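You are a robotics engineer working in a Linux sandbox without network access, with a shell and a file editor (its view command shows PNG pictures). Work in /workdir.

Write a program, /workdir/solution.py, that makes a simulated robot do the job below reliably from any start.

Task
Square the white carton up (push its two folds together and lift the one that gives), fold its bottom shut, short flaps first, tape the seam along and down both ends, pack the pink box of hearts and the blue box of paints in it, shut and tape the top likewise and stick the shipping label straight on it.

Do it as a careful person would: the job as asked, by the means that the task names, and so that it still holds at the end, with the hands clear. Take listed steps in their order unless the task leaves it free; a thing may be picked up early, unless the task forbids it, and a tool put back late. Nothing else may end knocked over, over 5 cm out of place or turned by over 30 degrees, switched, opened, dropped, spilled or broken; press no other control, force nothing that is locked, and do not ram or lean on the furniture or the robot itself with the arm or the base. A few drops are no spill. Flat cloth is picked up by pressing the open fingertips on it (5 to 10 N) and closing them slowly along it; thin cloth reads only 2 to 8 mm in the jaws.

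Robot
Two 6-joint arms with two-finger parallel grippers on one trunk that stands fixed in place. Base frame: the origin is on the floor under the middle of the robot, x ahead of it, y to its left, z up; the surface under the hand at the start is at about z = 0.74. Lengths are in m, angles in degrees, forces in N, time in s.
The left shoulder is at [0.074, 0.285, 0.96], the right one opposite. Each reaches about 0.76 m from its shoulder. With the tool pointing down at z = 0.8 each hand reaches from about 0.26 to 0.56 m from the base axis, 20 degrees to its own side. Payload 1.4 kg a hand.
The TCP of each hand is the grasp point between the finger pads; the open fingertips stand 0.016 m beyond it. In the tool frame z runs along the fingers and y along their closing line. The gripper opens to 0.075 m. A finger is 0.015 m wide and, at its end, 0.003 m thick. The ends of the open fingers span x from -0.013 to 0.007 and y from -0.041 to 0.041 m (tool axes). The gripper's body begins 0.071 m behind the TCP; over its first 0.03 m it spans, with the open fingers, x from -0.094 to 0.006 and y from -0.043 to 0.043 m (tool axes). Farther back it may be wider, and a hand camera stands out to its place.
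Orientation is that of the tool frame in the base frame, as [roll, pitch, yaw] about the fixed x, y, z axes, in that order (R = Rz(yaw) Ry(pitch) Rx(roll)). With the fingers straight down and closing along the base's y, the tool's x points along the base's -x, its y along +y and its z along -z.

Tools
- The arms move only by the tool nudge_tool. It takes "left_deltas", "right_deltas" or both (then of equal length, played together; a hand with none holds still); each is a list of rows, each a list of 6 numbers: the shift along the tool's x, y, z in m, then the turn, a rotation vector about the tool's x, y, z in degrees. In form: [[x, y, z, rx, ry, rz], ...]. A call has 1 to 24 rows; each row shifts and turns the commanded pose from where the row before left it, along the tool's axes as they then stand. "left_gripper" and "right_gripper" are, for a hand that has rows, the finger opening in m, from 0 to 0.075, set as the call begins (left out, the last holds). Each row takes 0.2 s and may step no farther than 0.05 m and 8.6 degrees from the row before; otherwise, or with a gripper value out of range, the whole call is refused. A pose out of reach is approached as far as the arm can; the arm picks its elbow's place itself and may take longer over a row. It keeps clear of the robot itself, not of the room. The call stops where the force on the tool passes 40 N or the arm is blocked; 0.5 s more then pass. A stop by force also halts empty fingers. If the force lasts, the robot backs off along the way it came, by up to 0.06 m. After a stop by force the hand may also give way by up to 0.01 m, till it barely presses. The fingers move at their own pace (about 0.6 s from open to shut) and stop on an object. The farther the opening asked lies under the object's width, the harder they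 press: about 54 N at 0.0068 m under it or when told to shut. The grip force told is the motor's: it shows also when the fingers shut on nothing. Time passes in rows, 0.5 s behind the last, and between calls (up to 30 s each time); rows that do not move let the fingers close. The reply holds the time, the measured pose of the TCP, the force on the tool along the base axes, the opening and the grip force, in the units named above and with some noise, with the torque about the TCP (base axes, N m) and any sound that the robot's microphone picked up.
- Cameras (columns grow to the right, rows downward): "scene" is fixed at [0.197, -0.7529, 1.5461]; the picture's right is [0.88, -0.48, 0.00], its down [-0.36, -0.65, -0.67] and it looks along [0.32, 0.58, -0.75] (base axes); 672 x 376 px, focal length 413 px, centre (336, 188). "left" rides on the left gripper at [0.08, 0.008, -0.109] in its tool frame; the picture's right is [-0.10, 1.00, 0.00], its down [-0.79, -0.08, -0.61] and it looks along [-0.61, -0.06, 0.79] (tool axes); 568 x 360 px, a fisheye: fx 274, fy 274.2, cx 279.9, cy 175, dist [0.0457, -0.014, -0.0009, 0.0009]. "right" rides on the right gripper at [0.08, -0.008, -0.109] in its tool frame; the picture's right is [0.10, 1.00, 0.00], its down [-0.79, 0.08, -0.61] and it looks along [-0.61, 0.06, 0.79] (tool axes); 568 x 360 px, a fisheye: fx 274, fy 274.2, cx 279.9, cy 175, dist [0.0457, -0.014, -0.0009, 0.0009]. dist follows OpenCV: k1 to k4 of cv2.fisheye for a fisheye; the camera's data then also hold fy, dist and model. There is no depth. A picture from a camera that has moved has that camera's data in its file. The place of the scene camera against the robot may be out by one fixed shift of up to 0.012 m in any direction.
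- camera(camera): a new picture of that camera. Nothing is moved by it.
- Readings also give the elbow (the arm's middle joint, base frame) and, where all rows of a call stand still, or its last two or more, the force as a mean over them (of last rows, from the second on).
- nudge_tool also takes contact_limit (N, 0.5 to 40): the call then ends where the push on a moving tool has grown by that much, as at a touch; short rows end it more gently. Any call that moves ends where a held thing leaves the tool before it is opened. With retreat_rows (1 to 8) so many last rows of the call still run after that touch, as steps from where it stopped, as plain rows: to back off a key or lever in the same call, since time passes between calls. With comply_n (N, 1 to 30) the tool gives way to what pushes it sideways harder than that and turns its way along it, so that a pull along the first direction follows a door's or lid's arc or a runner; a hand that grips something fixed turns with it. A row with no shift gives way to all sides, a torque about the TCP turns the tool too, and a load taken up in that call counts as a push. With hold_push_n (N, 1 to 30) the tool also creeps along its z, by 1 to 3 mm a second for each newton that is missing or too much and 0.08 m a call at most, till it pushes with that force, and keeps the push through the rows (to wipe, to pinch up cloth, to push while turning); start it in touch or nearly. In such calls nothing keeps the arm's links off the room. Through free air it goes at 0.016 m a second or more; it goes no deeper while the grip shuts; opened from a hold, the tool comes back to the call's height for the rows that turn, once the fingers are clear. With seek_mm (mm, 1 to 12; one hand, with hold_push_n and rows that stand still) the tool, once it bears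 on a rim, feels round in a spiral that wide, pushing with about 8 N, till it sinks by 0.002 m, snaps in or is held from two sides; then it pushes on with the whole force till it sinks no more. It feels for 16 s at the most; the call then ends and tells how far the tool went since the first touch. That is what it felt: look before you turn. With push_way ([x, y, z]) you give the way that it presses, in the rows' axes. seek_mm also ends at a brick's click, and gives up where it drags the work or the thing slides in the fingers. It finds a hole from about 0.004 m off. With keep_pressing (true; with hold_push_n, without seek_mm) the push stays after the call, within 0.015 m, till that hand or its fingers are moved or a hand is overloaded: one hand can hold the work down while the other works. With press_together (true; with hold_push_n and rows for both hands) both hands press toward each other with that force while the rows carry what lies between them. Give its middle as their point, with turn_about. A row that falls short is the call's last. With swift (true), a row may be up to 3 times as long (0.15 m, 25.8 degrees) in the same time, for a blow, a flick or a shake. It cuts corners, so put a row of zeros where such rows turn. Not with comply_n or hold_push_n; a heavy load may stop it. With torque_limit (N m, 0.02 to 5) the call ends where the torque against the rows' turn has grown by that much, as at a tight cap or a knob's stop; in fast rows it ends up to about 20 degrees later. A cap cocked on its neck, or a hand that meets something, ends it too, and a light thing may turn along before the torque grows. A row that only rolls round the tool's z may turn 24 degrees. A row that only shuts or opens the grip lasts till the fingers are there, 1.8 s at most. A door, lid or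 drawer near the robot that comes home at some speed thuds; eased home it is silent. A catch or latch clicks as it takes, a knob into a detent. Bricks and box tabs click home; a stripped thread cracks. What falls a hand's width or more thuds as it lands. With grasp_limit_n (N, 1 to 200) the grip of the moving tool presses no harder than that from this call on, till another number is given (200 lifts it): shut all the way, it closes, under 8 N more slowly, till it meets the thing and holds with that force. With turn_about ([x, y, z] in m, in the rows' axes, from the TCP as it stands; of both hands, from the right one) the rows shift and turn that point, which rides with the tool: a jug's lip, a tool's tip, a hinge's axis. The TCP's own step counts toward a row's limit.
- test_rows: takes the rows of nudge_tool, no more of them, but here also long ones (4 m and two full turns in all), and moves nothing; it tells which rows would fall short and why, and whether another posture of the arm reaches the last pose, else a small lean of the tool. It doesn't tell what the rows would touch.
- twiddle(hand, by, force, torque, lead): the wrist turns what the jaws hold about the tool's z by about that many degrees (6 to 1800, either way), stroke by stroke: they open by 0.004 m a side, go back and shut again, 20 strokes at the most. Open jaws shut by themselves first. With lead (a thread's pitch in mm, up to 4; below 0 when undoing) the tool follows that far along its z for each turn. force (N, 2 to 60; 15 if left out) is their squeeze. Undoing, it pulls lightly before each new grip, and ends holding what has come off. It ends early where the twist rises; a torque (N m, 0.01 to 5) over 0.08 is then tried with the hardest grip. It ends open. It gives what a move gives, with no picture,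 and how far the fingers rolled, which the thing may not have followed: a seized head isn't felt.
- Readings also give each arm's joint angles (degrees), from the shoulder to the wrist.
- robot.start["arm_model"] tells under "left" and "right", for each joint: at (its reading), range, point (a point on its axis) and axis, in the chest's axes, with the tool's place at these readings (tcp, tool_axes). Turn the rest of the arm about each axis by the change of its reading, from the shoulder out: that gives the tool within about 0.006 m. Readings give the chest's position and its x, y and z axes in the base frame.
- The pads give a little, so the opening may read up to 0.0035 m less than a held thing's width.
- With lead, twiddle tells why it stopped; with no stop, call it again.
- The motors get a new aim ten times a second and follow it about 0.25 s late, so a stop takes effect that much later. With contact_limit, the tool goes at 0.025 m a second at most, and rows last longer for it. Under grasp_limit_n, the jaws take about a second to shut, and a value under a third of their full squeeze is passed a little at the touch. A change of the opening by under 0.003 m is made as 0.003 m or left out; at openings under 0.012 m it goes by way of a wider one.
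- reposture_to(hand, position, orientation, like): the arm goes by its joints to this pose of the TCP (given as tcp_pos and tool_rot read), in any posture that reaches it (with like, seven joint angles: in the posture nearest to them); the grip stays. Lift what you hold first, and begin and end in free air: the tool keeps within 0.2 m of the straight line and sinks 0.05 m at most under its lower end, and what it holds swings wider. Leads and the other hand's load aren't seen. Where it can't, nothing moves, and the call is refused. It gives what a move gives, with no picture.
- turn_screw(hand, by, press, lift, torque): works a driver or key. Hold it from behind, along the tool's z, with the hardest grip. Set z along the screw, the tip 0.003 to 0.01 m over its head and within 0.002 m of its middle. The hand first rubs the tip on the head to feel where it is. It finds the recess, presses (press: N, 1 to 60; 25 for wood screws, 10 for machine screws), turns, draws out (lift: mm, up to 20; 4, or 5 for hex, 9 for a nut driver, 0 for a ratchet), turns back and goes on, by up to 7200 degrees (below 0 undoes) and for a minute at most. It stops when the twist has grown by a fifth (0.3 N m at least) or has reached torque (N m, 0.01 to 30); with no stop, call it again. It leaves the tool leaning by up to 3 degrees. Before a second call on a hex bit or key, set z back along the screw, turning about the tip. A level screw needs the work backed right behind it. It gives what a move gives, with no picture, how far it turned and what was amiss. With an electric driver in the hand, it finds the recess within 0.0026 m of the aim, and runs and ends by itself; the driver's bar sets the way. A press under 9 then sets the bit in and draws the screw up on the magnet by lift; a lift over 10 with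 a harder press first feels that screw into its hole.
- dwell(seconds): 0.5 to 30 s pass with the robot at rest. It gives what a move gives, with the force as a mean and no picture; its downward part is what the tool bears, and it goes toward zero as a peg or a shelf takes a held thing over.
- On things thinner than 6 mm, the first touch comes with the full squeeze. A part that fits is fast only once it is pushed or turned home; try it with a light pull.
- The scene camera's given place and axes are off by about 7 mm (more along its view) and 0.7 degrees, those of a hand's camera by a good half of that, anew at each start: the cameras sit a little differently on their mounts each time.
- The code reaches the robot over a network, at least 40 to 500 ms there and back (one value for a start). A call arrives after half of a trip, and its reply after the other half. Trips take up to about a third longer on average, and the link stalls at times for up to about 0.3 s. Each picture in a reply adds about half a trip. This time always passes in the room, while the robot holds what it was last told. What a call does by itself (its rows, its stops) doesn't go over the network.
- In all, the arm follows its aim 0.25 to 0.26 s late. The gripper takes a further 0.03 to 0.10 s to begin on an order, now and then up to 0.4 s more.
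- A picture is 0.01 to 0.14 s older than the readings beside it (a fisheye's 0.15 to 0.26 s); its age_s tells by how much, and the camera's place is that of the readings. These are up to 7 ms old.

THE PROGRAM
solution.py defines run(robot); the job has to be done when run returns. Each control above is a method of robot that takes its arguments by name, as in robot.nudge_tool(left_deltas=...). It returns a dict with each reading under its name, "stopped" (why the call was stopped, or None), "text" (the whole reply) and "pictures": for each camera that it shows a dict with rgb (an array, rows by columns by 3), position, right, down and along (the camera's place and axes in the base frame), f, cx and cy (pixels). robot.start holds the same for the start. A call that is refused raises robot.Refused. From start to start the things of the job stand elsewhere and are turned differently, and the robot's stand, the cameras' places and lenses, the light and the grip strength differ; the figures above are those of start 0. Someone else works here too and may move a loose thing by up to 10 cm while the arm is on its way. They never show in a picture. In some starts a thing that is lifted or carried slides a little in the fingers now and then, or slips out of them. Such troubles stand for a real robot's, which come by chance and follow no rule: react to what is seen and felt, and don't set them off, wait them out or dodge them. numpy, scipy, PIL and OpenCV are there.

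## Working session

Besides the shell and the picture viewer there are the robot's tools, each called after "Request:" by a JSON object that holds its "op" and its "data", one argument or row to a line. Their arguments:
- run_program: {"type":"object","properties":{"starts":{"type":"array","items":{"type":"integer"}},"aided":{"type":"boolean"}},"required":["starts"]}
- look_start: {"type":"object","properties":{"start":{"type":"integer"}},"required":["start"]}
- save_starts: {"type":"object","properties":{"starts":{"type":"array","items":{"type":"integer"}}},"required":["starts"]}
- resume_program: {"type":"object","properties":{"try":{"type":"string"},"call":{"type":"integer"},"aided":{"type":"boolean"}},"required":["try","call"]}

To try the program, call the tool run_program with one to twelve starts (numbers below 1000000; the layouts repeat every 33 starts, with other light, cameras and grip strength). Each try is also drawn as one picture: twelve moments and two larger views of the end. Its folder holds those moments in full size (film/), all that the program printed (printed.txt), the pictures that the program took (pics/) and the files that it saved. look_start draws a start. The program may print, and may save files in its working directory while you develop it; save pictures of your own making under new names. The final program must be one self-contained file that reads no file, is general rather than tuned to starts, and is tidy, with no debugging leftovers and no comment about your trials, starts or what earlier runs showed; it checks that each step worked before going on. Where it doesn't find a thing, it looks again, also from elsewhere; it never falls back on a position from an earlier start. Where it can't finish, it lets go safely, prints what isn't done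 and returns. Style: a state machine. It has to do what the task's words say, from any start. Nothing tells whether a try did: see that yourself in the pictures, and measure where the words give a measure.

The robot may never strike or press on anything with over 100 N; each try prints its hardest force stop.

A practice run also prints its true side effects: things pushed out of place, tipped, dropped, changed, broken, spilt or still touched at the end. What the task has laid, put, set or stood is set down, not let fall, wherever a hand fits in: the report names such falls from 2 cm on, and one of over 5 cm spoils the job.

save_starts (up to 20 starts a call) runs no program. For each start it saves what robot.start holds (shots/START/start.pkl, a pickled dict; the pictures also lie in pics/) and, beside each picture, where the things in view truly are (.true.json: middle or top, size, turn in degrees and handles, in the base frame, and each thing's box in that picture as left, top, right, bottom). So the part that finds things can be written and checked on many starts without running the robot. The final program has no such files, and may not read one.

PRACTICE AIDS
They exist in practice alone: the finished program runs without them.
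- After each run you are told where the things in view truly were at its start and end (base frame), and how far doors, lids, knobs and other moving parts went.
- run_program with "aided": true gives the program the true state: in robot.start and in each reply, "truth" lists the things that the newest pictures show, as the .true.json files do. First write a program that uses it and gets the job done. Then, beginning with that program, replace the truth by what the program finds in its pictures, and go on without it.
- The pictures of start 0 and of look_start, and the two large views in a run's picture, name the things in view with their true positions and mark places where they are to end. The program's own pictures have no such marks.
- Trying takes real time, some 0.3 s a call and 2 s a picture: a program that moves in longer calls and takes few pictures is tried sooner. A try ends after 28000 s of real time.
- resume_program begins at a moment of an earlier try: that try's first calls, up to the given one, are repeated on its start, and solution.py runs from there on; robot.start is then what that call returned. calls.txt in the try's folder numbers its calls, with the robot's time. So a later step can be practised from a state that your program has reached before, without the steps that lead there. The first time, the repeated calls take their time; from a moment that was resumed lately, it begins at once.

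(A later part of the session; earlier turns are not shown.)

Request:
{"op": "run_program", "data": {
  "starts": [245,254,186,193,165,170,171,185,187,191]
}}

```text
start 245: the program ran to its end; ended at 1141 s after 621 calls; force stops 0; side effects: none; picture: runs/128_start245/film.png
truly, at the start (base frame, m): white carton middle [0.435, -0.037, 0.742], turned -33.0 degrees; pink box of hearts middle [0.532, 0.217, 0.76], turned -95.0 degrees; white carton inside top [0.41, -0.074, 0.813], turned -33.0 degrees; blue box of paints middle [0.376, 0.25, 0.757], turned -27.0 degrees; shipping label middle [0.684, 0.168, 0.815], turned -67.0 degrees; white carton left bottom flap middle [0.365, -0.09, 0.748], turned to 0.0 degrees (shut 90.0, open 0.0); white carton front bottom flap middle [0.388, -0.109, 0.742], turned to 0.0 degrees (shut 90.0, open 0.0); white carton left wall middle [0.409, -0.02, 0.748], turned to 2.0 degrees (shut 90.0, open 0.0); white carton left top flap middle [0.454, 0.049, 0.748], turned to 0.0 degrees (shut 90.0, open 0.0); white carton front top flap middle [0.481, 0.036, 0.742], turned to 0.0 degrees (shut 90.0, open 0.0); white carton back bottom flap middle [0.505, -0.185, 0.751], turned to 0.0 degrees (shut 90.0, open 0.0); white carton back wall middle [0.552, -0.112, 0.751], turned to 178.0 degrees (shut 90.0, open 0.0); white carton back top flap middle [0.599, -0.04, 0.751], turned to 0.0 degrees (shut 90.0, open 0.0); label feeder middle [0.715, 0.181, 0.777], turned -67.0 degrees
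truly, at the end (base frame, m): shipping label middle [0.424, -0.084, 0.845], turned -176.0 degrees; white carton right top flap middle [0.458, -0.149, 0.839], turned to 89.7 degrees (shut 90.0, open 0.0); white carton right wall middle [0.46, -0.185, 0.792], turned to 89.9 degrees (shut 90.0, open 0.0); white carton back top flap middle [0.416, -0.086, 0.843], turned to 90.0 degrees (shut 90.0, open 0.0); red tape gun middle [0.563, -0.381, 0.769], turned 20.0 degrees; white carton back wall middle [0.381, -0.088, 0.792], turned to 90.1 degrees (shut 90.0, open 0.0); white carton front top flap middle [0.489, -0.08, 0.843], turned to 90.0 degrees (shut 90.0, open 0.0); label feeder middle [0.715, 0.181, 0.777], turned -67.0 degrees
truly, parts that move: white carton left bottom flap turns from 90 (shut) to 0 (open) degrees: 0 at the start, 0 to 112.3 on the way, 89.7 at the end; white carton front bottom flap turns from 90 (shut) to 0 (open) degrees: 0 at the start, -6 to 90.3 on the way, 90 at the end; white carton left wall turns from 90 (shut) to 0 (open) degrees: 2 at the start, 2 to 135 on the way, 89.9 at the end; white carton left top flap turns from 90 (shut) to 0 (open) degrees: 0 at the start, -1.3 to 102.8 on the way, 89.7 at the end; white carton front top flap turns from 90 (shut) to 0 (open) degrees: 0 at the start, -0.3 to 90.3 on the way, 90 at the end; white carton back bottom flap turns from 90 (shut) to 0 (open) degrees: 0 at the start, -1.5 to 90.3 on the way, 90 at the end; white carton back wall turns from 90 (shut) to 0 (open) degrees: 178 at the start, 45 to 178 on the way, 90.1 at the end; white carton back top flap turns from 90 (shut) to 0 (open) degrees: 0 at the start, -0.3 to 90.3 on the way, 90 at the end
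Tape at the bottom, on the right wall, the seam and the left wall: [0.059 0.199 0.062] m
Tape at the top, on the right wall, the seam and the left wall: [0.08  0.199 0.08 ] m
The label is turned by -1 degrees and lies 0.001 m from its goal.
The job is done.

start 254: the program ran to its end; ended at 1365 s after 658 calls; force stops 0; side effects: none; picture: runs/128_start254/film.png
truly, at the start (base frame, m): white carton middle [0.438, -0.3, 0.742], turned -63.0 degrees; pink box of hearts middle [0.38, -0.03, 0.76], turned 106.0 degrees; white carton inside top [0.399, -0.321, 0.813], turned -63.0 degrees; blue box of paints middle [0.452, 0.182, 0.757], turned -158.0 degrees; shipping label middle [0.68, -0.022, 0.815], turned -62.0 degrees; white carton left bottom flap middle [0.351, -0.312, 0.748], turned to 0.0 degrees (shut 90.0, open 0.0); white carton front bottom flap middle [0.362, -0.34, 0.742], turned to 0.0 degrees (shut 90.0, open 0.0); white carton left wall middle [0.424, -0.274, 0.748], turned to 2.0 degrees (shut 90.0, open 0.0); white carton left top flap middle [0.498, -0.236, 0.748], turned to 0.0 degrees (shut 90.0, open 0.0); white carton front top flap middle [0.515, -0.261, 0.742], turned to 0.0 degrees (shut 90.0, open 0.0); white carton back bottom flap middle [0.426, -0.464, 0.751], turned to 0.0 degrees (shut 90.0, open 0.0); white carton back wall middle [0.503, -0.425, 0.751], turned to 178.0 degrees (shut 90.0, open 0.0); white carton back top flap middle [0.579, -0.385, 0.751], turned to 0.0 degrees (shut 90.0, open 0.0)
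truly, at the end (base frame, m): white carton middle [0.435, -0.098, 0.792], turned -80.0 degrees; shipping label middle [0.341, -0.114, 0.845], turned -169.0 degrees; white carton right top flap middle [0.375, -0.176, 0.839], turned to 89.8 degrees (shut 90.0, open 0.0); white carton right wall middle [0.382, -0.211, 0.792], turned to 89.6 degrees (shut 90.0, open 0.0); white carton back top flap middle [0.329, -0.117, 0.843], turned to 90.1 degrees (shut 90.0, open 0.0); white carton front top flap middle [0.4, -0.104, 0.843], turned to 90.1 degrees (shut 90.0, open 0.0); white carton back wall middle [0.293, -0.123, 0.792], turned to 90.4 degrees (shut 90.0, open 0.0); white carton left top flap middle [0.353, -0.045, 0.839], turned to 89.7 degrees (shut 90.0, open 0.0); white carton left wall middle [0.346, -0.01, 0.792], turned to 89.6 degrees (shut 90.0, open 0.0); red tape gun middle [0.52, -0.653, 0.769], turned 14.0 degrees
truly, parts that move: white carton left bottom flap turns from 90 (shut) to 0 (open) degrees: 0 at the start, 0 to 111.7 on the way, 89.7 at the end; white carton front bottom flap turns from 90 (shut) to 0 (open) degrees: 0 at the start, -3.8 to 90.3 on the way, 90 at the end; white carton left wall turns from 90 (shut) to 0 (open) degrees: 2 at the start, 2 to 135 on the way, 89.6 at the end; white carton left top flap turns from 90 (shut) to 0 (open) degrees: 0 at the start, 0 to 102.8 on the way, 89.7 at the end; white carton front top flap turns from 90 (shut) to 0 (open) degrees: 0 at the start, -1.2 to 90.3 on the way, 90.1 at the end; white carton back bottom flap turns from 90 (shut) to 0 (open) degrees: 0 at the start, -2.2 to 90.3 on the way, 90 at the end; white carton back wall turns from 90 (shut) to 0 (open) degrees: 178 at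 the start, 45 to 178 on the way, 90.4 at the end; white carton back top flap turns from 90 (shut) to 0 (open) degrees: 0 at the start, 0 to 90.3 on the way, 90.1 at the end
clear_work_place: the blue box slipped out of the hand
Tape at the bottom, on the right wall, the seam and the left wall: [0.059 0.199 0.061] m
Tape at the top, on the right wall, the seam and the left wall: [0.08  0.199 0.08 ] m
The label is turned by 1 degrees and lies 0.006 m from its goal.
The job is done.

start 186: the program ran to its end; ended at 1371 s after 642 calls; force stops 0; side effects: none; picture: runs/128_start186/film.png
truly, at the start (base frame, m): pink box of hearts middle [0.444, 0.098, 0.76], turned -116.0 degrees; white carton inside top [0.566, -0.089, 0.813], turned 178.0 degrees; blue box of paints middle [0.437, 0.304, 0.757], turned 85.0 degrees; shipping label middle [0.683, 0.155, 0.815], turned -104.0 degrees; white carton right wall middle [0.394, -0.128, 0.744], turned to 2.0 degrees (shut 90.0, open 0.0); white carton back wall middle [0.424, -0.129, 0.751], turned to 178.0 degrees (shut 90.0, open 0.0); white carton right bottom flap middle [0.397, -0.045, 0.744], turned to -0.0 degrees (shut 90.0, open 0.0); white carton back bottom flap middle [0.427, -0.043, 0.751], turned to 0.0 degrees (shut 90.0, open 0.0); white carton right top flap middle [0.391, -0.21, 0.744], turned to -0.0 degrees (shut 90.0, open 0.0); white carton back top flap middle [0.421, -0.215, 0.751], turned to 0.0 degrees (shut 90.0, open 0.0); white carton front bottom flap middle [0.567, -0.047, 0.742], turned to 0.0 degrees (shut 90.0, open 0.0); white carton front top flap middle [0.561, -0.22, 0.742], turned to 0.0 degrees (shut 90.0, open 0.0); white carton left wall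 middle [0.594, -0.135, 0.748], turned to 2.0 degrees (shut 90.0, open 0.0); white carton left bottom flap middle [0.597, -0.052, 0.748], turned to 0.0 degrees (shut 90.0, open 0.0); white carton left top flap middle [0.591, -0.217, 0.748], turned to 0.0 degrees (shut 90.0, open 0.0)
truly, at the end (base frame, m): shipping label middle [0.412, -0.09, 0.845], turned 179.0 degrees; white carton right top flap middle [0.447, -0.154, 0.839], turned to 89.8 degrees (shut 90.0, open 0.0); white carton right wall middle [0.448, -0.189, 0.792], turned to 88.2 degrees (shut 90.0, open 0.0); white carton back top flap middle [0.41, -0.09, 0.843], turned to 90.2 degrees (shut 90.0, open 0.0); red tape gun middle [0.514, -0.485, 0.769], turned 6.0 degrees; white carton back wall middle [0.374, -0.091, 0.792], turned to 91.8 degrees (shut 90.0, open 0.0); white carton front top flap middle [0.482, -0.085, 0.843], turned to 90.1 degrees (shut 90.0, open 0.0)
truly, parts that move: white carton right wall turns from 90 (shut) to 0 (open) degrees: 2 at the start, 2 to 135 on the way, 88.2 at the end; white carton back wall turns from 90 (shut) to 0 (open) degrees: 178 at the start, 45 to 178 on the way, 91.8 at the end; white carton right bottom flap turns from 90 (shut) to 0 (open) degrees: -0 at the start, -0.1 to 125.8 on the way, 89.7 at the end; white carton back bottom flap turns from 90 (shut) to 0 (open) degrees: 0 at the start, -1.5 to 90.3 on the way, 90 at the end; white carton right top flap turns from 90 (shut) to 0 (open) degrees: -0 at the start, -0.1 to 102.9 on the way, 89.8 at the end; white carton back top flap turns from 90 (shut) to 0 (open) degrees: 0 at the start, -0.7 to 90.3 on the way, 90.2 at the end; white carton front bottom flap turns from 90 (shut) to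 0 (open) degrees: 0 at the start, -3.3 to 90.3 on the way, 90 at the end; white carton front top flap turns from 90 (shut) to 0 (open) degrees: 0 at the start, -0.6 to 90.3 on the way, 90.1 at the end
Tape at the bottom, on the right wall, the seam and the left wall: [0.061 0.199 0.058] m
Tape at the top, on the right wall, the seam and the left wall: [0.08  0.199 0.08 ] m
The label is turned by -1 degrees and lies 0.006 m from its goal.
The job is done.

start 193: the program ran to its end; ended at 704 s after 410 calls; force stops 0; side effects: none; picture: runs/128_start193/film.png
truly, at the start (base frame, m): white carton middle [0.389, -0.192, 0.742], turned -82.0 degrees; pink box of hearts middle [0.501, 0.006, 0.76], turned -82.0 degrees; white carton inside top [0.345, -0.198, 0.813], turned -82.0 degrees; blue box of paints middle [0.44, 0.117, 0.757], turned -1.0 degrees; shipping label middle [0.673, 0.068, 0.815], turned -99.0 degrees; white carton left bottom flap middle [0.304, -0.173, 0.748], turned to 0.0 degrees (shut 90.0, open 0.0); white carton front bottom flap middle [0.304, -0.204, 0.742], turned to 0.0 degrees (shut 90.0, open 0.0); white carton left wall middle [0.385, -0.162, 0.748], turned to 2.0 degrees (shut 90.0, open 0.0); white carton back bottom flap middle [0.323, -0.342, 0.751], turned to 0.0 degrees (shut 90.0, open 0.0); white carton left top flap middle [0.467, -0.151, 0.748], turned to 0.0 degrees (shut 90.0, open 0.0); white carton back wall middle [0.409, -0.33, 0.751], turned to 178.0 degrees (shut 90.0, open 0.0); white carton front top flap middle [0.475, -0.18, 0.742], turned to 0.0 degrees (shut 90.0, open 0.0); white carton right wall middle [0.413, -0.36, 0.744], turned to 2.0 degrees (shut 90.0, open 0.0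); white carton back top flap middle [0.494, -0.319, 0.751], turned to 0.0 degrees (shut 90.0, open 0.0)
truly, at the end (base frame, m): white carton middle [0.386, 0.161, 0.861], turned -90.0 degrees; pink box of hearts middle [0.495, 0.326, 0.76], turned 180.0 degrees; white carton inside top [0.458, 0.161, 0.906], turned -90.0 degrees; blue box of paints middle [0.377, 0.325, 0.757], turned 54.0 degrees; shipping label middle [0.673, 0.068, 0.815], turned -99.0 degrees; white carton left bottom flap middle [0.458, 0.227, 0.908], turned to 89.6 degrees (shut 90.0, open 0.0); white carton left wall middle [0.458, 0.263, 0.861], turned to 89.7 degrees (shut 90.0, open 0.0); white carton front bottom flap middle [0.422, 0.161, 0.912], turned to 89.4 degrees (shut 90.0, open 0.0); white carton back bottom flap middle [0.494, 0.161, 0.912], turned to 89.5 degrees (shut 90.0, open 0.0); white carton front top flap middle [0.387, 0.161, 0.775], turned to 0.5 degrees (shut 90.0, open 0.0); white carton back wall middle [0.53, 0.161, 0.861], turned to 90.3 degrees (shut 90.0, open 0.0); white carton right bottom flap middle [0.458, 0.095, 0.908], turned to 89.6 degrees (shut 90.0, open 0.0); white carton right wall middle [0.459, 0.059, 0.861], turned to 89.7 degrees (shut 90.0, open 0.0); red tape gun middle [0.546, -0.525, 0.769], turned 8.0 degrees; white carton right top flap middle [0.458, 0.059, 0.779], turned to -0.0 degrees (shut 90.0, open 0.0)
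truly, parts that move: white carton left bottom flap turns from 90 (shut) to 0 (open) degrees: 0 at the start, 0 to 126.5 on the way, 89.6 at the end; white carton front bottom flap turns from 90 (shut) to 0 (open) degrees: 0 at the start, -1.6 to 90.3 on the way, 89.4 at the end; white carton left wall turns from 90 (shut) to 0 (open) degrees: 2 at the start, 2 to 135 on the way, 89.7 at the end; white carton back bottom flap turns from 90 (shut) to 0 (open) degrees: 0 at the start, -1.5 to 90.3 on the way, 89.5 at the end; white carton left top flap turns from 90 (shut) to 0 (open) degrees: 0 at the start, 0 to 0 on the way, 0 at the end; white carton back wall turns from 90 (shut) to 0 (open) degrees: 178 at the start, 45 to 178 on the way, 90.3 at the end; white carton front top flap turns from 90 (shut) to 0 (open) degrees: 0 at the start, -0.3 to 3.4 on the way, 0.5 at the end; white carton right wall turns from 90 (shut) to 0 (open) degrees: 2 at the start, 2 to 135 on the way, 89.7 at the end
tape: the gun slipped out of the hand
tape: a hand fell short of its way
recover: a hand fell short of its way
recover: a hand fell short of its way
recover: a hand fell short of its way
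recover: a hand fell short of its way
recover: a hand fell short of its way
recover: a hand fell short of its way
Not done: bottom taped, boxes packed, top taped, label stuck on

start 165: the program ran to its end; ended at 1312 s after 660 calls; force stops 0; side effects: none; picture: runs/128_start165/film.png
truly, at the start (base frame, m): white carton middle [0.342, -0.257, 0.742], turned -59.0 degrees; pink box of hearts middle [0.338, 0.001, 0.76], turned -50.0 degrees; white carton inside top [0.303, -0.28, 0.813], turned -59.0 degrees; blue box of paints middle [0.336, 0.183, 0.757], turned -81.0 degrees; shipping label middle [0.553, 0.025, 0.815], turned -111.0 degrees; white carton left bottom flap middle [0.255, -0.274, 0.748], turned to 0.0 degrees (shut 90.0, open 0.0); white carton front bottom flap middle [0.268, -0.302, 0.742], turned to 0.0 degrees (shut 90.0, open 0.0); white carton left wall middle [0.326, -0.231, 0.748], turned to 2.0 degrees (shut 90.0, open 0.0); white carton left top flap middle [0.397, -0.189, 0.748], turned to 0.0 degrees (shut 90.0, open 0.0); white carton back bottom flap middle [0.34, -0.421, 0.751], turned to 0.0 degrees (shut 90.0, open 0.0); white carton back wall middle [0.414, -0.377, 0.751], turned to 178.0 degrees (shut 90.0, open 0.0); white carton front top flap middle [0.416, -0.212, 0.742], turned to 0.0 degrees (shut 90.0, open 0.0); white carton right bottom flap middle [0.359, -0.445, 0.744], turned to -0.0 degrees (shut 90.0, open 0.0); white carton back top flap middle [0.488, -0.332, 0.751], turned to 0.0 degrees (shut 90.0, open 0.0); label feeder middle [0.583, 0.013, 0.777], turned -111.0 degrees; red tape gun middle [0.398, -0.605, 0.769], turned 9.0 degrees
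truly, at the end (base frame, m): white carton middle [0.47, -0.099, 0.792], turned -91.0 degrees; shipping label middle [0.368, -0.096, 0.845], turned 179.0 degrees; white carton right top flap middle [0.397, -0.164, 0.839], turned to 89.8 degrees (shut 90.0, open 0.0); white carton right wall middle [0.396, -0.2, 0.792], turned to 89.9 degrees (shut 90.0, open 0.0); white carton back top flap middle [0.362, -0.097, 0.843], turned to 90.1 degrees (shut 90.0, open 0.0); white carton front top flap middle [0.434, -0.099, 0.843], turned to 90.1 degrees (shut 90.0, open 0.0); white carton back wall middle [0.326, -0.096, 0.792], turned to 90.1 degrees (shut 90.0, open 0.0); red tape gun middle [0.399, -0.605, 0.769], turned 9.0 degrees; white carton left top flap middle [0.4, -0.032, 0.839], turned to 89.8 degrees (shut 90.0, open 0.0); white carton left wall middle [0.4, 0.004, 0.792], turned to 89.9 degrees (shut 90.0, open 0.0); carton leaflet middle [0.742, -0.31, 0.873], turned -87.0 degrees; label feeder middle [0.583, 0.013, 0.777], turned -111.0 degrees
truly, parts that move: white carton left bottom flap turns from 90 (shut) to 0 (open) degrees: 0 at the start, 0 to 112.2 on the way, 89.7 at the end; white carton front bottom flap turns from 90 (shut) to 0 (open) degrees: 0 at the start, -5.6 to 90.3 on the way, 90 at the end; white carton left wall turns from 90 (shut) to 0 (open) degrees: 2 at the start, 2 to 135 on the way, 89.9 at the end; white carton left top flap turns from 90 (shut) to 0 (open) degrees: 0 at the start, -1.5 to 102.9 on the way, 89.8 at the end; white carton back bottom flap turns from 90 (shut) to 0 (open) degrees: 0 at the start, -1.5 to 90.3 on the way, 90 at the end; white carton back wall turns from 90 (shut) to 0 (open) degrees: 178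 at the start, 45 to 178 on the way, 90.1 at the end; white carton front top flap turns from 90 (shut) to 0 (open) degrees: 0 at the start, -1.6 to 90.3 on the way, 90.1 at the end; white carton right bottom flap turns from 90 (shut) to 0 (open) degrees: -0 at the start, -0.1 to 122.5 on the way, 89.7 at the end
Tape at the bottom, on the right wall, the seam and the left wall: [0.058 0.199 0.058] m
Tape at the top, on the right wall, the seam and the left wall: [0.08  0.199 0.08 ] m
The label is turned by 0 degrees and lies 0.003 m from its goal.
The job is done.

start 170: the program ran to its end; ended at 1261 s after 652 calls; force stops 0; side effects: none; picture: runs/128_start170/film.png
truly, at the start (base frame, m): white carton middle [0.321, -0.073, 0.742], turned -63.0 degrees; pink box of hearts middle [0.363, 0.114, 0.76], turned 124.0 degrees; white carton inside top [0.281, -0.093, 0.813], turned -63.0 degrees; blue box of paints middle [0.402, 0.269, 0.757], turned -107.0 degrees; shipping label middle [0.514, 0.172, 0.815], turned -85.0 degrees; white carton front bottom flap middle [0.244, -0.112, 0.742], turned to 0.0 degrees (shut 90.0, open 0.0); white carton left wall middle [0.307, -0.046, 0.748], turned to 2.0 degrees (shut 90.0, open 0.0); white carton left bottom flap middle [0.234, -0.084, 0.748], turned to 0.0 degrees (shut 90.0, open 0.0); white carton back wall middle [0.385, -0.197, 0.751], turned to 178.0 degrees (shut 90.0, open 0.0); white carton back bottom flap middle [0.309, -0.236, 0.751], turned to 0.0 degrees (shut 90.0, open 0.0); white carton front top flap middle [0.397, -0.033, 0.742], turned to 0.0 degrees (shut 90.0, open 0.0); white carton left top flap middle [0.38, -0.008, 0.748], turned to 0.0 degrees (shut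 90.0, open 0.0); white carton back top flap middle [0.462, -0.157, 0.751], turned to 0.0 degrees (shut 90.0, open 0.0); label feeder middle [0.547, 0.175, 0.777], turned -85.0 degrees; red tape gun middle [0.426, -0.415, 0.769], turned 19.0 degrees; carton leaflet middle [0.728, -0.168, 0.873], turned -89.0 degrees
truly, at the end (base frame, m): white carton middle [0.524, -0.087, 0.792], turned -87.0 degrees; shipping label middle [0.426, -0.096, 0.845], turned -177.0 degrees; red tape gun middle [0.423, -0.416, 0.769], turned 18.0 degrees; white carton right top flap middle [0.456, -0.157, 0.839], turned to 89.7 degrees (shut 90.0, open 0.0); white carton right wall middle [0.458, -0.193, 0.792], turned to 89.9 degrees (shut 90.0, open 0.0); white carton back top flap middle [0.416, -0.093, 0.843], turned to 90.1 degrees (shut 90.0, open 0.0); white carton back wall middle [0.38, -0.095, 0.792], turned to 90.1 degrees (shut 90.0, open 0.0); label feeder middle [0.547, 0.175, 0.777], turned -85.0 degrees; white carton front top flap middle [0.488, -0.089, 0.843], turned to 90.0 degrees (shut 90.0, open 0.0); white carton left top flap middle [0.448, -0.025, 0.839], turned to 89.7 degrees (shut 90.0, open 0.0); white carton left wall middle [0.446, 0.011, 0.792], turned to 89.9 degrees (shut 90.0, open 0.0); carton leaflet middle [0.728, -0.168, 0.873], turned -89.0 degrees
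truly, parts that move: white carton front bottom flap turns from 90 (shut) to 0 (open) degrees: 0 at the start, -1.5 to 90.3 on the way, 90 at the end; white carton left wall turns from 90 (shut) to 0 (open) degrees: 2 at the start, 2 to 135.1 on the way, 89.9 at the end; white carton left bottom flap turns from 90 (shut) to 0 (open) degrees: 0 at the start, 0 to 124.1 on the way, 89.7 at the end; white carton back wall turns from 90 (shut) to 0 (open) degrees: 178 at the start, 45 to 178 on the way, 90.1 at the end; white carton back bottom flap turns from 90 (shut) to 0 (open) degrees: 0 at the start, -1.5 to 90.3 on the way, 89.9 at the end; white carton front top flap turns from 90 (shut) to 0 (open) degrees: 0 at the start, -0.8 to 90.3 on the way, 90 at the end; white carton left top flap turns from 90 (shut) to 0 (open) degrees: 0 at the start, -0.3 to 102.8 on the way, 89.7 at the end; white carton back top flap turns from 90 (shut) to 0 (open) degrees: 0 at the start, -0.5 to 90.3 on the way, 90.1 at the end
Tape at the bottom, on the right wall, the seam and the left wall: [0.062 0.199 0.059] m
Tape at the top, on the right wall, the seam and the left wall: [0.08  0.199 0.08 ] m
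The label is turned by 0 degrees and lies 0.003 m from its goal.
The job is done.

start 171: the program ran to its end; ended at 1282 s after 654 calls; force stops 0; side effects: none; picture: runs/128_start171/film.png
truly, at the start (base frame, m): white carton middle [0.382, -0.179, 0.742], turned -94.0 degrees; pink box of hearts middle [0.354, 0.009, 0.76], turned -123.0 degrees; white carton inside top [0.337, -0.176, 0.813], turned -94.0 degrees; blue box of paints middle [0.414, 0.197, 0.757], turned 116.0 degrees; shipping label middle [0.553, 0.015, 0.815], turned -106.0 degrees; white carton back bottom flap middle [0.286, -0.313, 0.751], turned to 0.0 degrees (shut 90.0, open 0.0); white carton front bottom flap middle [0.295, -0.173, 0.742], turned to 0.0 degrees (shut 90.0, open 0.0); white carton back wall middle [0.372, -0.319, 0.751], turned to 178.0 degrees (shut 90.0, open 0.0); white carton left bottom flap middle [0.301, -0.143, 0.748], turned to 0.0 degrees (shut 90.0, open 0.0); white carton left wall middle [0.384, -0.149, 0.748], turned to 2.0 degrees (shut 90.0, open 0.0); white carton back top flap middle [0.458, -0.325, 0.751], turned to 0.0 degrees (shut 90.0, open 0.0); white carton front top flap middle [0.468, -0.185, 0.742], turned to 0.0 degrees (shut 90.0, open 0.0); white carton left top flap middle [0.466, -0.155, 0.748], turned to 0.0 degrees (shut 90.0, open 0.0); label feeder middle [0.585, 0.006, 0.777], turned -106.0 degrees; red tape gun middle [0.483, -0.551, 0.769], turned -5.0 degrees
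truly, at the end (base frame, m): white carton middle [0.479, -0.091, 0.792], turned -92.0 degrees; white carton inside top [0.407, -0.089, 0.748], turned -92.0 degrees; shipping label middle [0.374, -0.089, 0.845], turned 178.0 degrees; white carton right top flap middle [0.404, -0.156, 0.839], turned to 89.9 degrees (shut 90.0, open 0.0); white carton right wall middle [0.403, -0.192, 0.792], turned to 88.9 degrees (shut 90.0, open 0.0); white carton back top flap middle [0.371, -0.09, 0.843], turned to 90.2 degrees (shut 90.0, open 0.0); white carton front top flap middle [0.443, -0.09, 0.843], turned to 90.1 degrees (shut 90.0, open 0.0); white carton back wall middle [0.335, -0.089, 0.792], turned to 91.1 degrees (shut 90.0, open 0.0); red tape gun middle [0.491, -0.557, 0.769], turned -5.0 degrees; white carton left top flap middle [0.409, -0.024, 0.839], turned to 89.9 degrees (shut 90.0, open 0.0); white carton left wall middle [0.41, 0.012, 0.792], turned to 88.9 degrees (shut 90.0, open 0.0); label feeder middle [0.585, 0.006, 0.777], turned -106.0 degrees
truly, parts that move: white carton back bottom flap turns from 90 (shut) to 0 (open) degrees: 0 at the start, -1.2 to 90.3 on the way, 90 at the end; white carton front bottom flap turns from 90 (shut) to 0 (open) degrees: 0 at the start, -0.1 to 90.3 on the way, 90 at the end; white carton back wall turns from 90 (shut) to 0 (open) degrees: 178 at the start, 45 to 178 on the way, 91.1 at the end; white carton left bottom flap turns from 90 (shut) to 0 (open) degrees: 0 at the start, 0 to 113.9 on the way, 89.7 at the end; white carton left wall turns from 90 (shut) to 0 (open) degrees: 2 at the start, 2 to 135 on the way, 88.9 at the end; white carton back top flap turns from 90 (shut) to 0 (open) degrees: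 0 at the start, -1.8 to 90.3 on the way, 90.2 at the end; white carton front top flap turns from 90 (shut) to 0 (open) degrees: 0 at the start, -0.7 to 90.3 on the way, 90.1 at the end; white carton left top flap turns from 90 (shut) to 0 (open) degrees: 0 at the start, -1.4 to 102.8 on the way, 89.9 at the end
Tape at the bottom, on the right wall, the seam and the left wall: [0.061 0.199 0.061] m
Tape at the top, on the right wall, the seam and the left wall: [0.08  0.199 0.08 ] m
The label is turned by -1 degrees and lies 0.006 m from its goal.
The job is done.

start 185: the program ran to its end; ended at 1449 s after 778 calls; force stops 0; side effects: none; picture: runs/128_start185/film.png
truly, at the start (base frame, m): pink box of hearts middle [0.469, 0.082, 0.76], turned 75.0 degrees; white carton inside top [0.47, -0.11, 0.813], turned -90.0 degrees; blue box of paints middle [0.464, 0.224, 0.757], turned -33.0 degrees; shipping label middle [0.714, 0.042, 0.815], turned -97.0 degrees; white carton back bottom flap middle [0.429, -0.25, 0.751], turned to 0.0 degrees (shut 90.0, open 0.0); white carton front bottom flap middle [0.429, -0.11, 0.742], turned to 0.0 degrees (shut 90.0, open 0.0); white carton left bottom flap middle [0.432, -0.08, 0.748], turned to 0.0 degrees (shut 90.0, open 0.0); white carton right bottom flap middle [0.433, -0.28, 0.744], turned to -0.0 degrees (shut 90.0, open 0.0); white carton back wall middle [0.515, -0.25, 0.751], turned to 178.0 degrees (shut 90.0, open 0.0); white carton left wall middle [0.515, -0.08, 0.748], turned to 2.0 degrees (shut 90.0, open 0.0); white carton right wall middle [0.515, -0.28, 0.744], turned to 2.0 degrees (shut 90.0, open 0.0); white carton back top flap middle [0.601, -0.25, 0.751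], turned to 0.0 degrees (shut 90.0, open 0.0); white carton front top flap middle [0.601, -0.11, 0.742], turned to 0.0 degrees (shut 90.0, open 0.0); white carton left top flap middle [0.597, -0.08, 0.748], turned to 0.0 degrees (shut 90.0, open 0.0); white carton right top flap middle [0.597, -0.28, 0.744], turned to -0.0 degrees (shut 90.0, open 0.0); red tape gun middle [0.622, -0.467, 0.769], turned 8.0 degrees
truly, at the end (base frame, m): white carton middle [0.529, -0.07, 0.792], turned -88.0 degrees; shipping label middle [0.432, -0.072, 0.845], turned -178.0 degrees; white carton right top flap middle [0.459, -0.139, 0.839], turned to 89.8 degrees (shut 90.0, open 0.0); white carton right wall middle [0.461, -0.175, 0.792], turned to 89.2 degrees (shut 90.0, open 0.0); white carton back top flap middle [0.421, -0.075, 0.843], turned to 90.1 degrees (shut 90.0, open 0.0); white carton back wall middle [0.386, -0.076, 0.792], turned to 90.8 degrees (shut 90.0, open 0.0); white carton front top flap middle [0.494, -0.071, 0.843], turned to 90.1 degrees (shut 90.0, open 0.0); white carton left top flap middle [0.456, -0.007, 0.839], turned to 89.8 degrees (shut 90.0, open 0.0); white carton left wall middle [0.454, 0.029, 0.792], turned to 89.2 degrees (shut 90.0, open 0.0); red tape gun middle [0.622, -0.467, 0.769], turned 8.0 degrees
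truly, parts that move: white carton back bottom flap turns from 90 (shut) to 0 (open) degrees: 0 at the start, -3.6 to 90.3 on the way, 90 at the end; white carton front bottom flap turns from 90 (shut) to 0 (open) degrees: 0 at the start, -3.4 to 90.3 on the way, 90 at the end; white carton left bottom flap turns from 90 (shut) to 0 (open) degrees: 0 at the start, 0 to 112.4 on the way, 89.7 at the end; white carton right bottom flap turns from 90 (shut) to 0 (open) degrees: -0 at the start, -0 to 122.1 on the way, 89.7 at the end; white carton back wall turns from 90 (shut) to 0 (open) degrees: 178 at the start, 45 to 178 on the way, 90.8 at the end; white carton left wall turns from 90 (shut) to 0 (open) degrees: 2 at the start, 2 to 135 on the way, 89.2 at the end; white carton right wall turns from 90 (shut) to 0 (open) degrees: 2 at the start, 2 to 135 on the way, 89.2 at the end; white carton back top flap turns from 90 (shut) to 0 (open) degrees: 0 at the start, 0 to 90.3 on the way, 90.1 at the end
clear_work_place: the blue box slipped out of the hand
Tape at the bottom, on the right wall, the seam and the left wall: [0.061 0.199 0.059] m
take_gun: the gun slipped out of the hand
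tape: the roller does not get over the rim
Tape at the top, on the right wall, the seam and the left wall: [0.08  0.199 0.08 ] m
The label is turned by 0 degrees and lies 0.005 m from its goal.
The job is done.

start 187: the program ran to its end; ended at 1220 s after 626 calls; force stops 0; side effects: none; picture: runs/128_start187/film.png
truly, at the start (base frame, m): white carton middle [0.319, -0.073, 0.742], turned -73.0 degrees; pink box of hearts middle [0.316, 0.127, 0.76], turned 25.0 degrees; white carton inside top [0.276, -0.086, 0.813], turned -73.0 degrees; blue box of paints middle [0.473, 0.169, 0.757], turned -120.0 degrees; shipping label middle [0.603, 0.083, 0.815], turned -78.0 degrees; white carton back wall middle [0.36, -0.207, 0.751], turned to 178.0 degrees (shut 90.0, open 0.0); white carton left wall middle [0.31, -0.044, 0.748], turned to 2.0 degrees (shut 90.0, open 0.0); white carton back bottom flap middle [0.278, -0.232, 0.751], turned to 0.0 degrees (shut 90.0, open 0.0); white carton front bottom flap middle [0.236, -0.098, 0.742], turned to 0.0 degrees (shut 90.0, open 0.0); white carton left bottom flap middle [0.231, -0.069, 0.748], turned to 0.0 degrees (shut 90.0, open 0.0); white carton right wall middle [0.369, -0.236, 0.744], turned to 2.0 degrees (shut 90.0, open 0.0); white carton right bottom flap middle [0.29, -0.26, 0.744], turned to -0.0 degrees (shut 90.0, open 0.0); white carton back top flap middle [0.443, -0.181, 0.751], turned to 0.0 degrees (shut 90.0, open 0.0); white carton front top flap middle [0.401, -0.048, 0.742], turned to 0.0 degrees (shut 90.0, open 0.0); white carton left top flap middle [0.389, -0.02, 0.748], turned to 0.0 degrees (shut 90.0, open 0.0); white carton right top flap middle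 [0.448, -0.211, 0.744], turned to -0.0 degrees (shut 90.0, open 0.0)
truly, at the end (base frame, m): white carton middle [0.523, -0.089, 0.792], turned -91.0 degrees; shipping label middle [0.423, -0.084, 0.845], turned 179.0 degrees; white carton right top flap middle [0.45, -0.153, 0.839], turned to 89.7 degrees (shut 90.0, open 0.0); white carton right wall middle [0.449, -0.189, 0.792], turned to 89.8 degrees (shut 90.0, open 0.0); white carton back top flap middle [0.415, -0.087, 0.843], turned to 89.9 degrees (shut 90.0, open 0.0); red tape gun middle [0.421, -0.547, 0.769], turned 27.0 degrees; white carton front top flap middle [0.487, -0.088, 0.843], turned to 89.8 degrees (shut 90.0, open 0.0); white carton back wall middle [0.379, -0.086, 0.792], turned to 90.2 degrees (shut 90.0, open 0.0); white carton left top flap middle [0.453, -0.021, 0.839], turned to 89.7 degrees (shut 90.0, open 0.0); white carton left wall middle [0.453, 0.014, 0.792], turned to 89.8 degrees (shut 90.0, open 0.0); carton leaflet middle [0.737, -0.321, 0.873], turned -90.0 degrees; label feeder middle [0.635, 0.089, 0.777], turned -78.0 degrees
truly, parts that move: white carton back wall turns from 90 (shut) to 0 (open) degrees: 178 at the start, 45 to 178 on the way, 90.2 at the end; white carton left wall turns from 90 (shut) to 0 (open) degrees: 2 at the start, 2 to 135 on the way, 89.8 at the end; white carton back bottom flap turns from 90 (shut) to 0 (open) degrees: 0 at the start, -1.1 to 90.3 on the way, 90 at the end; white carton front bottom flap turns from 90 (shut) to 0 (open) degrees: 0 at the start, -0.4 to 90.3 on the way, 90.1 at the end; white carton left bottom flap turns from 90 (shut) to 0 (open) degrees: 0 at the start, 0 to 124.1 on the way, 89.7 at the end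; white carton right wall turns from 90 (shut) to 0 (open) degrees: 2 at the start, 2 to 135 on the way, 89.8 at the end; white carton right bottom flap turns from 90 (shut) to 0 (open) degrees: -0 at the start, -0.2 to 121.6 on the way, 89.7 at the end; white carton back top flap turns from 90 (shut) to 0 (open) degrees: 0 at the start, 0 to 90.3 on the way, 89.9 at the end
Tape at the bottom, on the right wall, the seam and the left wall: [0.059 0.199 0.059] m
Tape at the top, on the right wall, the seam and the left wall: [0.08  0.199 0.08 ] m
The label is turned by 0 degrees and lies 0.003 m from its goal.
The job is done.

start 191: the program ran to its end; ended at 1532 s after 793 calls; force stops 0; side effects: none; picture: runs/128_start191/film.png
truly, at the start (base frame, m): white carton middle [0.533, -0.127, 0.742], turned -116.0 degrees; pink box of hearts middle [0.408, 0.064, 0.76], turned 106.0 degrees; white carton inside top [0.494, -0.108, 0.813], turned -116.0 degrees; blue box of paints middle [0.413, 0.247, 0.757], turned -79.0 degrees; shipping label middle [0.559, 0.266, 0.815], turned -117.0 degrees; white carton back bottom flap middle [0.394, -0.215, 0.751], turned to 0.0 degrees (shut 90.0, open 0.0); white carton front bottom flap middle [0.456, -0.089, 0.742], turned to 0.0 degrees (shut 90.0, open 0.0); white carton right bottom flap middle [0.384, -0.243, 0.744], turned to -0.0 degrees (shut 90.0, open 0.0); white carton left bottom flap middle [0.473, -0.064, 0.748], turned to 0.0 degrees (shut 90.0, open 0.0); white carton back wall middle [0.472, -0.253, 0.751], turned to 178.0 degrees (shut 90.0, open 0.0); white carton right wall middle [0.458, -0.28, 0.744], turned to 2.0 degrees (shut 90.0, open 0.0); white carton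 left wall middle [0.547, -0.1, 0.748], turned to 2.0 degrees (shut 90.0, open 0.0); white carton back top flap middle [0.549, -0.291, 0.751], turned to 0.0 degrees (shut 90.0, open 0.0); white carton right top flap middle [0.532, -0.316, 0.744], turned to -0.0 degrees (shut 90.0, open 0.0); white carton front top flap middle [0.611, -0.166, 0.742], turned to 0.0 degrees (shut 90.0, open 0.0); white carton left top flap middle [0.621, -0.137, 0.748], turned to 0.0 degrees (shut 90.0, open 0.0)
truly, at the end (base frame, m): shipping label middle [0.433, -0.083, 0.845], turned -176.0 degrees; white carton right top flap middle [0.458, -0.145, 0.839], turned to 89.8 degrees (shut 90.0, open 0.0); white carton right wall middle [0.46, -0.18, 0.792], turned to 89.7 degrees (shut 90.0, open 0.0); white carton back top flap middle [0.417, -0.081, 0.843], turned to 90.1 degrees (shut 90.0, open 0.0); label feeder middle [0.589, 0.251, 0.777], turned -117.0 degrees; white carton back wall middle [0.382, -0.084, 0.792], turned to 90.3 degrees (shut 90.0, open 0.0); white carton front top flap middle [0.489, -0.076, 0.843], turned to 90.1 degrees (shut 90.0, open 0.0); red tape gun middle [0.592, -0.488, 0.769], turned -14.0 degrees
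truly, parts that move: white carton back bottom flap turns from 90 (shut) to 0 (open) degrees: 0 at the start, -1.5 to 90.3 on the way, 90 at the end; white carton front bottom flap turns from 90 (shut) to 0 (open) degrees: 0 at the start, -1.6 to 90.3 on the way, 90.1 at the end; white carton right bottom flap turns from 90 (shut) to 0 (open) degrees: -0 at the start, -0 to 122.5 on the way, 89.7 at the end; white carton left bottom flap turns from 90 (shut) to 0 (open) degrees: 0 at the start, 0 to 124.7 on the way, 89.7 at the end; white carton back wall turns from 90 (shut) to 0 (open) degrees: 178 at the start, 45 to 178 on the way, 90.3 at the end; white carton right wall turns from 90 (shut) to 0 (open) degrees: 2 at the start, 2 to 135 on the way, 89.7 at the end; white carton left wall turns from 90 (shut) to 0 (open) degrees: 2 at the start, 2 to 135 on the way, 89.7 at the end; white carton back top flap turns from 90 (shut) to 0 (open) degrees: 0 at the start, -0.2 to 90.3 on the way, 90.1 at the end
tape: the gun slipped out of the hand
fetch_gun: a hand fell short of its way
fetch_gun: attempt to get argmax of an empty sequence
Tape at the bottom, on the right wall, the seam and the left wall: [0.059 0.199 0.066] m
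Tape at the top, on the right wall, the seam and the left wall: [0.08  0.199 0.08 ] m
The label is turned by 0 degrees and lies 0.010 m from its goal.
The job is done.
```

```bash
cd /workdir; tail -50 runs/128_start193/calls.txt | tr '\n' ';'; echo; sed -n '/def move(self, left/,/def anchor/p' src/b_arms.py | sed -n 18,75p; ls runs/128_start193/pics | grep png | tail -8; sed -n '/^class Taping/,$p' src/j_closing.py
```

```text
361 610.8 s nudge_tool;362 611.8 s nudge_tool;363 612.7 s reposture_to;364 619.3 s nudge_tool;365 620.1 s nudge_tool;366 627.6 s nudge_tool;367 633.0 s nudge_tool;368 637.0 s nudge_tool;369 638.5 s nudge_tool;370 639.7 s nudge_tool;371 640.9 s nudge_tool;372 642.1 s nudge_tool;373 643.1 s nudge_tool;374 644.8 s nudge_tool;375 644.9 s camera;376 645.0 s camera;377 650.5 s nudge_tool;378 650.6 s camera;379 656.3 s nudge_tool;380 657.1 s nudge_tool;381 657.2 s camera;382 659.7 s nudge_tool;383 659.8 s camera;384 663.0 s camera;385 663.2 s camera;386 663.3 s camera;387 669.9 s nudge_tool;388 671.1 s nudge_tool;389 671.2 s camera;390 671.3 s camera;391 671.5 s camera;392 673.2 s nudge_tool;393 674.4 s nudge_tool;394 675.6 s nudge_tool;395 676.8 s nudge_tool;396 678.4 s nudge_tool;397 682.5 s nudge_tool;398 683.9 s nudge_tool;399 685.1 s nudge_tool;400 686.3 s nudge_tool;401 687.5 s nudge_tool;402 688.7 s nudge_tool;403 690.4 s nudge_tool;404 690.5 s camera;405 690.6 s camera;406 690.8 s camera;407 692.9 s nudge_tool;408 694.5 s nudge_tool;409 700.6 s nudge_tool;410 704.3 s nudge_tool;
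            stopped = self.send(poses, jaws or {})
            if stopped:
                return self.after_stop(stopped, retries, gain=gain, step=step, jaws=jaws)
            if free and any(norm(arm.point(arm.aim.at) - arm.aim.p) > ASTRAY for arm in arms):
                return self.after_straying(arms, retries, by_joints=by_joints, jaws=jaws)
            for arm in arms:
                missing = np.where(arm.at_limit, 0, arm.angles(arm.yielded(arm.aim)) - arm.q)
                if not free:
                    arm.trim = np.clip(arm.trim + gain * missing, -TRIM_LIMIT, TRIM_LIMIT)
                elif still >= 3 and not arm.load:
                    lag = np.clip(missing * arm.sense, -0.6, 0.6) * (np.abs(arm.q - before[arm.name]) > 1.5)
                    arm.friction = np.clip(arm.friction + 0.25 * lag, 0.4 * FRICTION, 1.8 * FRICTION)

    def after_stop(self, reason, retries, **options):
        """A stop drops both hands' commands. Card that springs out of empty jaws, a command that has run too far
        ahead, or the jolt of a touch that was meant, is no reason to end a move."""
        goals, harmless = {name: arm.aim for name, arm in self.arms.items()}, 'held thing' in reason
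        for arm in self.arms.values():
            meant, arm.aim = arm.aim.force.any() and 'its limit' in reason, arm.here(arm.aim.at)
            if arm.load and 'held thing' in reason and f'{arm.name} hand' in reason:
                arm.load, lost = None, arm.load
                raise Slipped(lost.name, arm.point(lost.centre))
            if (meant or 'blocked' in reason) and f'{arm.name} hand' in reason:
                goals[arm.name] = replace(goals[arm.name], force=0.8 * goals[arm.name].force)
                arm.trim, retries, harmless = 0.3 * arm.trim, retries - 1, True
        if retries > 0 and harmless:
            return self.move(**goals, **options, retries=retries - 1)
        for arm in self.arms.values():
            arm.trim = np.zeros(6)
        raise Setback(reason)

    def after_straying(self, arms, retries, **options):
        """A hand that ends far from its aim may have another command than thought."""
        goals = {arm.name: arm.aim for arm in arms}
        for arm in arms:
            self.anchor(arm)
        if retries <= 0:
            raise Setback('a hand does not get to its aim')
        self.move(**goals, **options, free=True, retries=retries - 2)

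    def grip(self, limit=200, **gaps):
        stopped = self.send({name: [self.arms[name].command] for name in gaps}, gaps, grasp_limit_n=limit)
        if stopped:
            self.after_stop(stopped, 0)

    def draw_back(self):
        """Draws both hands back from whatever they may touch; empty jaws let go first."""
        for arm in self.arms.values():
            arm.aim, arm.trim = arm.here(), np.zeros(6)
            if arm.adrift:
                self.anchor(arm)
        self.move(self.left.aim, self.right.aim, free=True, still=4,
                  jaws={name: arm.gap + 0.024 for name, arm in self.arms.items()
                        if not arm.load and (arm.gap < 0.012 or arm.squeeze > 2)})
        for arm in self.arms.values():
            if not arm.load and self.room(arm.spheres()) < 0:
                self.step_clear(arm, [arm.aim.back(back) for back in (0.03, 0.06)])
        for arm in 3 * list(self.arms.values()):
423_left.png
424_right.png
427_scene.png
428_left.png
429_right.png
442_scene.png
443_left.png
444_right.png
class Taping:
    """Runs the gun's roller up the right wall, along the seam and down the left wall of the shut carton.

    The arms cross at the left wall. A choice says how: the slant of the grip, the gun's last pitch,
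    and the place (along, across) and turn (bearing, tilt, roll) of the left fingertips that hold the carton down.
    """

    def __init__(self, scene, choice):
        self.rig, self.carton = scene.rig, scene.carton
        self.left, self.right = self.rig.left, self.rig.right
        self.slant, self.pitch = choice[:2]
        self.hold = Aim(self.carton.at(*choice[2:4], 0.003), tool(self.carton.state[2] + choice[4], *choice[5:]))
        self.grip = gun_grasp(ZERO, self.slant, True).R

    @classmethod
    def planned(cls, scene):
        choice, _ = refine(lambda trial: -cls(scene, trial).leeway(), vec(0, 82, 0.02, -0.03, 30, 26, -60),
                           vec(-12, 76, -0.02, -0.045, -10, 10, -90), vec(18, 85, 0.05, 0.01, 80, 31, 0),
                           scene.rig.random)
        return cls(scene, choice)

    def leeway(self):
        """How well the joints keep in their range and the arms clear of all else; 1 is enough."""
        left, right, wall = self.left, self.right, ROLLER_AT_WALL
        alone = [self.roller(*pose) for pose in ((wall + 0.02, -0.06, -15), (0.06, 0.015, -12), (-0.06, 0.015, 40),
                                                 (-0.14, -0.05, 26))]
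        wrist_room = (right.solve(alone[0])[0] - right.offset - LOWER)[3] - WRIST_SAG
        crossed = [self.roller(-0.1, 0.012, self.pitch, (-1, -6)), self.roller(-wall - 0.004, -0.016, self.pitch),
                   self.roller(0.008 - wall, -TAPE_DOWN, self.pitch, (5, -1.5))]
        rights, lefts = ([arm.angles(aim) for aim in aims] for arm, aims in ((right, crossed), (left, [self.hold])))
        rights += [right.motor_angles(q, aim) + right.offset for q, aim in zip(rights, crossed)]
        lefts += [left.motor_angles(lefts[0], self.hold.pushing(-13 * Z)) + left.offset]
        taper = right.as_read(np.array(rights), 0.022)
        gun = np.array([placed(GRIPS['gun'].load.spheres, aim.tcp, aim.R @ self.grip.T) for aim in crossed])
        terms = vec(right.margin(*alone, *crossed) / 4, wrist_room / 4, left.margin(self.hold) / 4,
                    (sphere_gap(left.as_read(np.array(lefts), 0)[:, None], taper).min() + 0.004) / 0.012,
                    sphere_gap(left.spheres(lefts[0], 0), gun).min() / 0.012,
                    (self.rig.room(taper, ['carton', 'gun']).min() + 0.022) / 0.012,
                    (self.rig.room(gun, ['carton', 'gun']).min() + 0.005) / 0.008)
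        return -np.log(np.exp(-2 * terms).sum()) / 2

    def roller(self, along, up, pitch, push=(0, 0), soft=None):
        """The roller's middle by the carton's rim. The gun points down, pitched toward the right."""
        u, drift = self.carton.u, np.interp(pitch, (-15, 5), ROLLER_DRIFT[self.carton.stance])
        gun = frame(-self.carton.v, sin(pitch) * u - cos(pitch) * Z)
        return Aim(self.carton.at(along, -drift, up), gun @ self.grip, GUN_ROLLER @ self.grip,
                   push[0] * u + push[1] * Z, soft)

    def roll(self, *arguments, gain=0.5, **options):
        """Moves the roller slowly; tells where it has got to, along the seam and above the rim."""
        self.rig.move(right=self.roller(*arguments, **options), gain=gain, step=0.008, angle=4)
        return np.array([self.carton.u, Z]) @ (self.right.point(self.right.aim.at) - self.carton.rim)

    def climb(self):
        """The roller is already rising as it meets the wall, since rolling back would cut the tape."""
        wall = ROLLER_AT_WALL
        for out, below in ((0.025, 0.014), (0.02, 0.012), (0.012, 0.006)):
            self.roll(wall + out, -TAPE_DOWN - below, -15)
        self.roll(wall, -TAPE_DOWN + 0.004, -15, (-5, 0), gain=0.2)
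        for up in (-0.032, -0.014):
            along, _ = self.roll(wall, up, -15, (-5, 0), self.carton.u, gain=0.3)
        self.roll(along, -0.008, -15, (-1.5, 0), gain=0.3)
        if not any(self.roll(along, 0.018, -15, (0, 1), gain=0.7)[1] > 0.014 for _ in range(4)):
            raise Setback('the roller does not get over the rim')
        self.roll(along - 0.02, 0.018, -15, (-1, 0))
        return along

    def climb_at_once(self):
        """The same in one call, for an arm whose command lapses after each, so that the gun sinks."""
        way = [(0.012, -0.064, 0)] * 2 + [(0, up, -5) for up in np.linspace(-0.052, -0.012, 5)] \
            + [(0, -0.002, -1.5), (0, 0.028, 0), (0, 0.028, 0), (-0.022, 0.022, 0), (-0.022, 0.014, 0)]
        self.rig.move(right=[self.roller(ROLLER_AT_WALL + out, up, -15, (push, 0)) for out, up, push in way],
                      gain=0, step=0.025, still=0)
        return ROLLER_AT_WALL

    def up_right_wall(self):
        self.rig.travel(right=self.roller(ROLLER_AT_WALL + 0.055, -0.01, -15))
        along = self.climb_at_once() if self.rig.lapsed else self.climb()
        along, up = self.roll(along - 0.025, 0.015, -15, (0, -8), gain=0.3)
        if up > 0.015 + MOST_SLIDE:
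            self.break_off(along, up)
            raise Mishap('the gun has slid in the jaws')
        self.roll(0.06, 0.015, -12, (-1.5, -10), Z)

    def break_off(self, along, up):
        """Ends a strip on the top: presses a little more of it on, then draws it back over the blade."""
        self.roll(along - 0.02, up, -15, (-1.5, -7), gain=0)
        self.rig.move(right=[self.roller(along + back, up + lift, -15)
                             for back, lift in ((-0.02, 0.015), (0.06, 0.02), (0.07, 0.07))], free=True, step=0.015)

    def along_seam(self):
        here = self.left.here()
        self.rig.move(left=[here.by(0.02 * Z), here.by(0.04 * Z - 0.15 * self.carton.u)], free=True)
        self.rig.travel(left=aside('left'), jaws={'left': 0})
        for along, pitch in ((0.03, -5), (-0.005, 5), (-0.035, 20), (-0.06, 40), (-0.078, 60), (-0.086, self.pitch)):
            self.roll(along, 0.015, pitch, (-1.5, -10 if pitch < 50 else -7), Z)

    def down_left_wall(self):
        rig, hold, pitch, wall, u = self.rig, self.hold, self.pitch, ROLLER_AT_WALL, self.carton.u
        rig.travel(left=hold.by(0.03 * Z))
        rig.move(left=hold.by(0.012 * Z))
        rig.move(left=hold.pushing(-5 * Z), gain=0)
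        rig.move(left=self.left.here().pushing(-2 * u - 13 * Z), gain=0)
        top = (self.right.point(self.right.aim.at) - self.carton.rim)[2]
        for goal in np.arange(-0.094, -0.14, -0.006):
            along, up = self.roll(goal, top, pitch, (-1, -5), gain=0)
            if up < top - 0.005:
                break
        if not any(self.roll(min(along, -wall), -0.016, pitch, (0, -0.5), gain=0.4)[1] < -0.009 for _ in range(4)):
            raise Setback('the roller does not get over the rim')
        for goal, push in ((-0.022, 3), (-0.028, 5), (-0.04, 5), (-0.05, 5), (-TAPE_DOWN, 5)):
            along, up = self.roll(-wall, goal, pitch, (push, -1.5), u, gain=0.3)
            if up > goal + 0.02:
                raise Setback('the roller does not get down the wall')
        self.roll(along, up, pitch, (0, -1), gain=0)
        rig.move(left=hold.by(0.03 * Z), free=True)
        rig.travel(left=aside('left'))
        return along

    def cut(self, along):
        """Pitches the blade against the tape, then takes the gun away."""
        self.rig.heard = ''
        self.rig.move(right=[self.roller(along - 0.004, -TAPE_DOWN, pitch) for pitch in (60, 45, 30)], free=True)
        for out, up in ((0.02, -0.05), (0.02, 0.06), (0.05, 0.11)):
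            if up < 0.1 or 'snap' not in self.rig.heard:
                self.rig.move(right=self.roller(along - out, up, 26), free=True)
        if 'snap' not in self.rig.heard:
            raise Setback('the tape is not cut')

    def lay(self):
        self.up_right_wall()
        self.along_seam()
        self.cut(self.down_left_wall())
```

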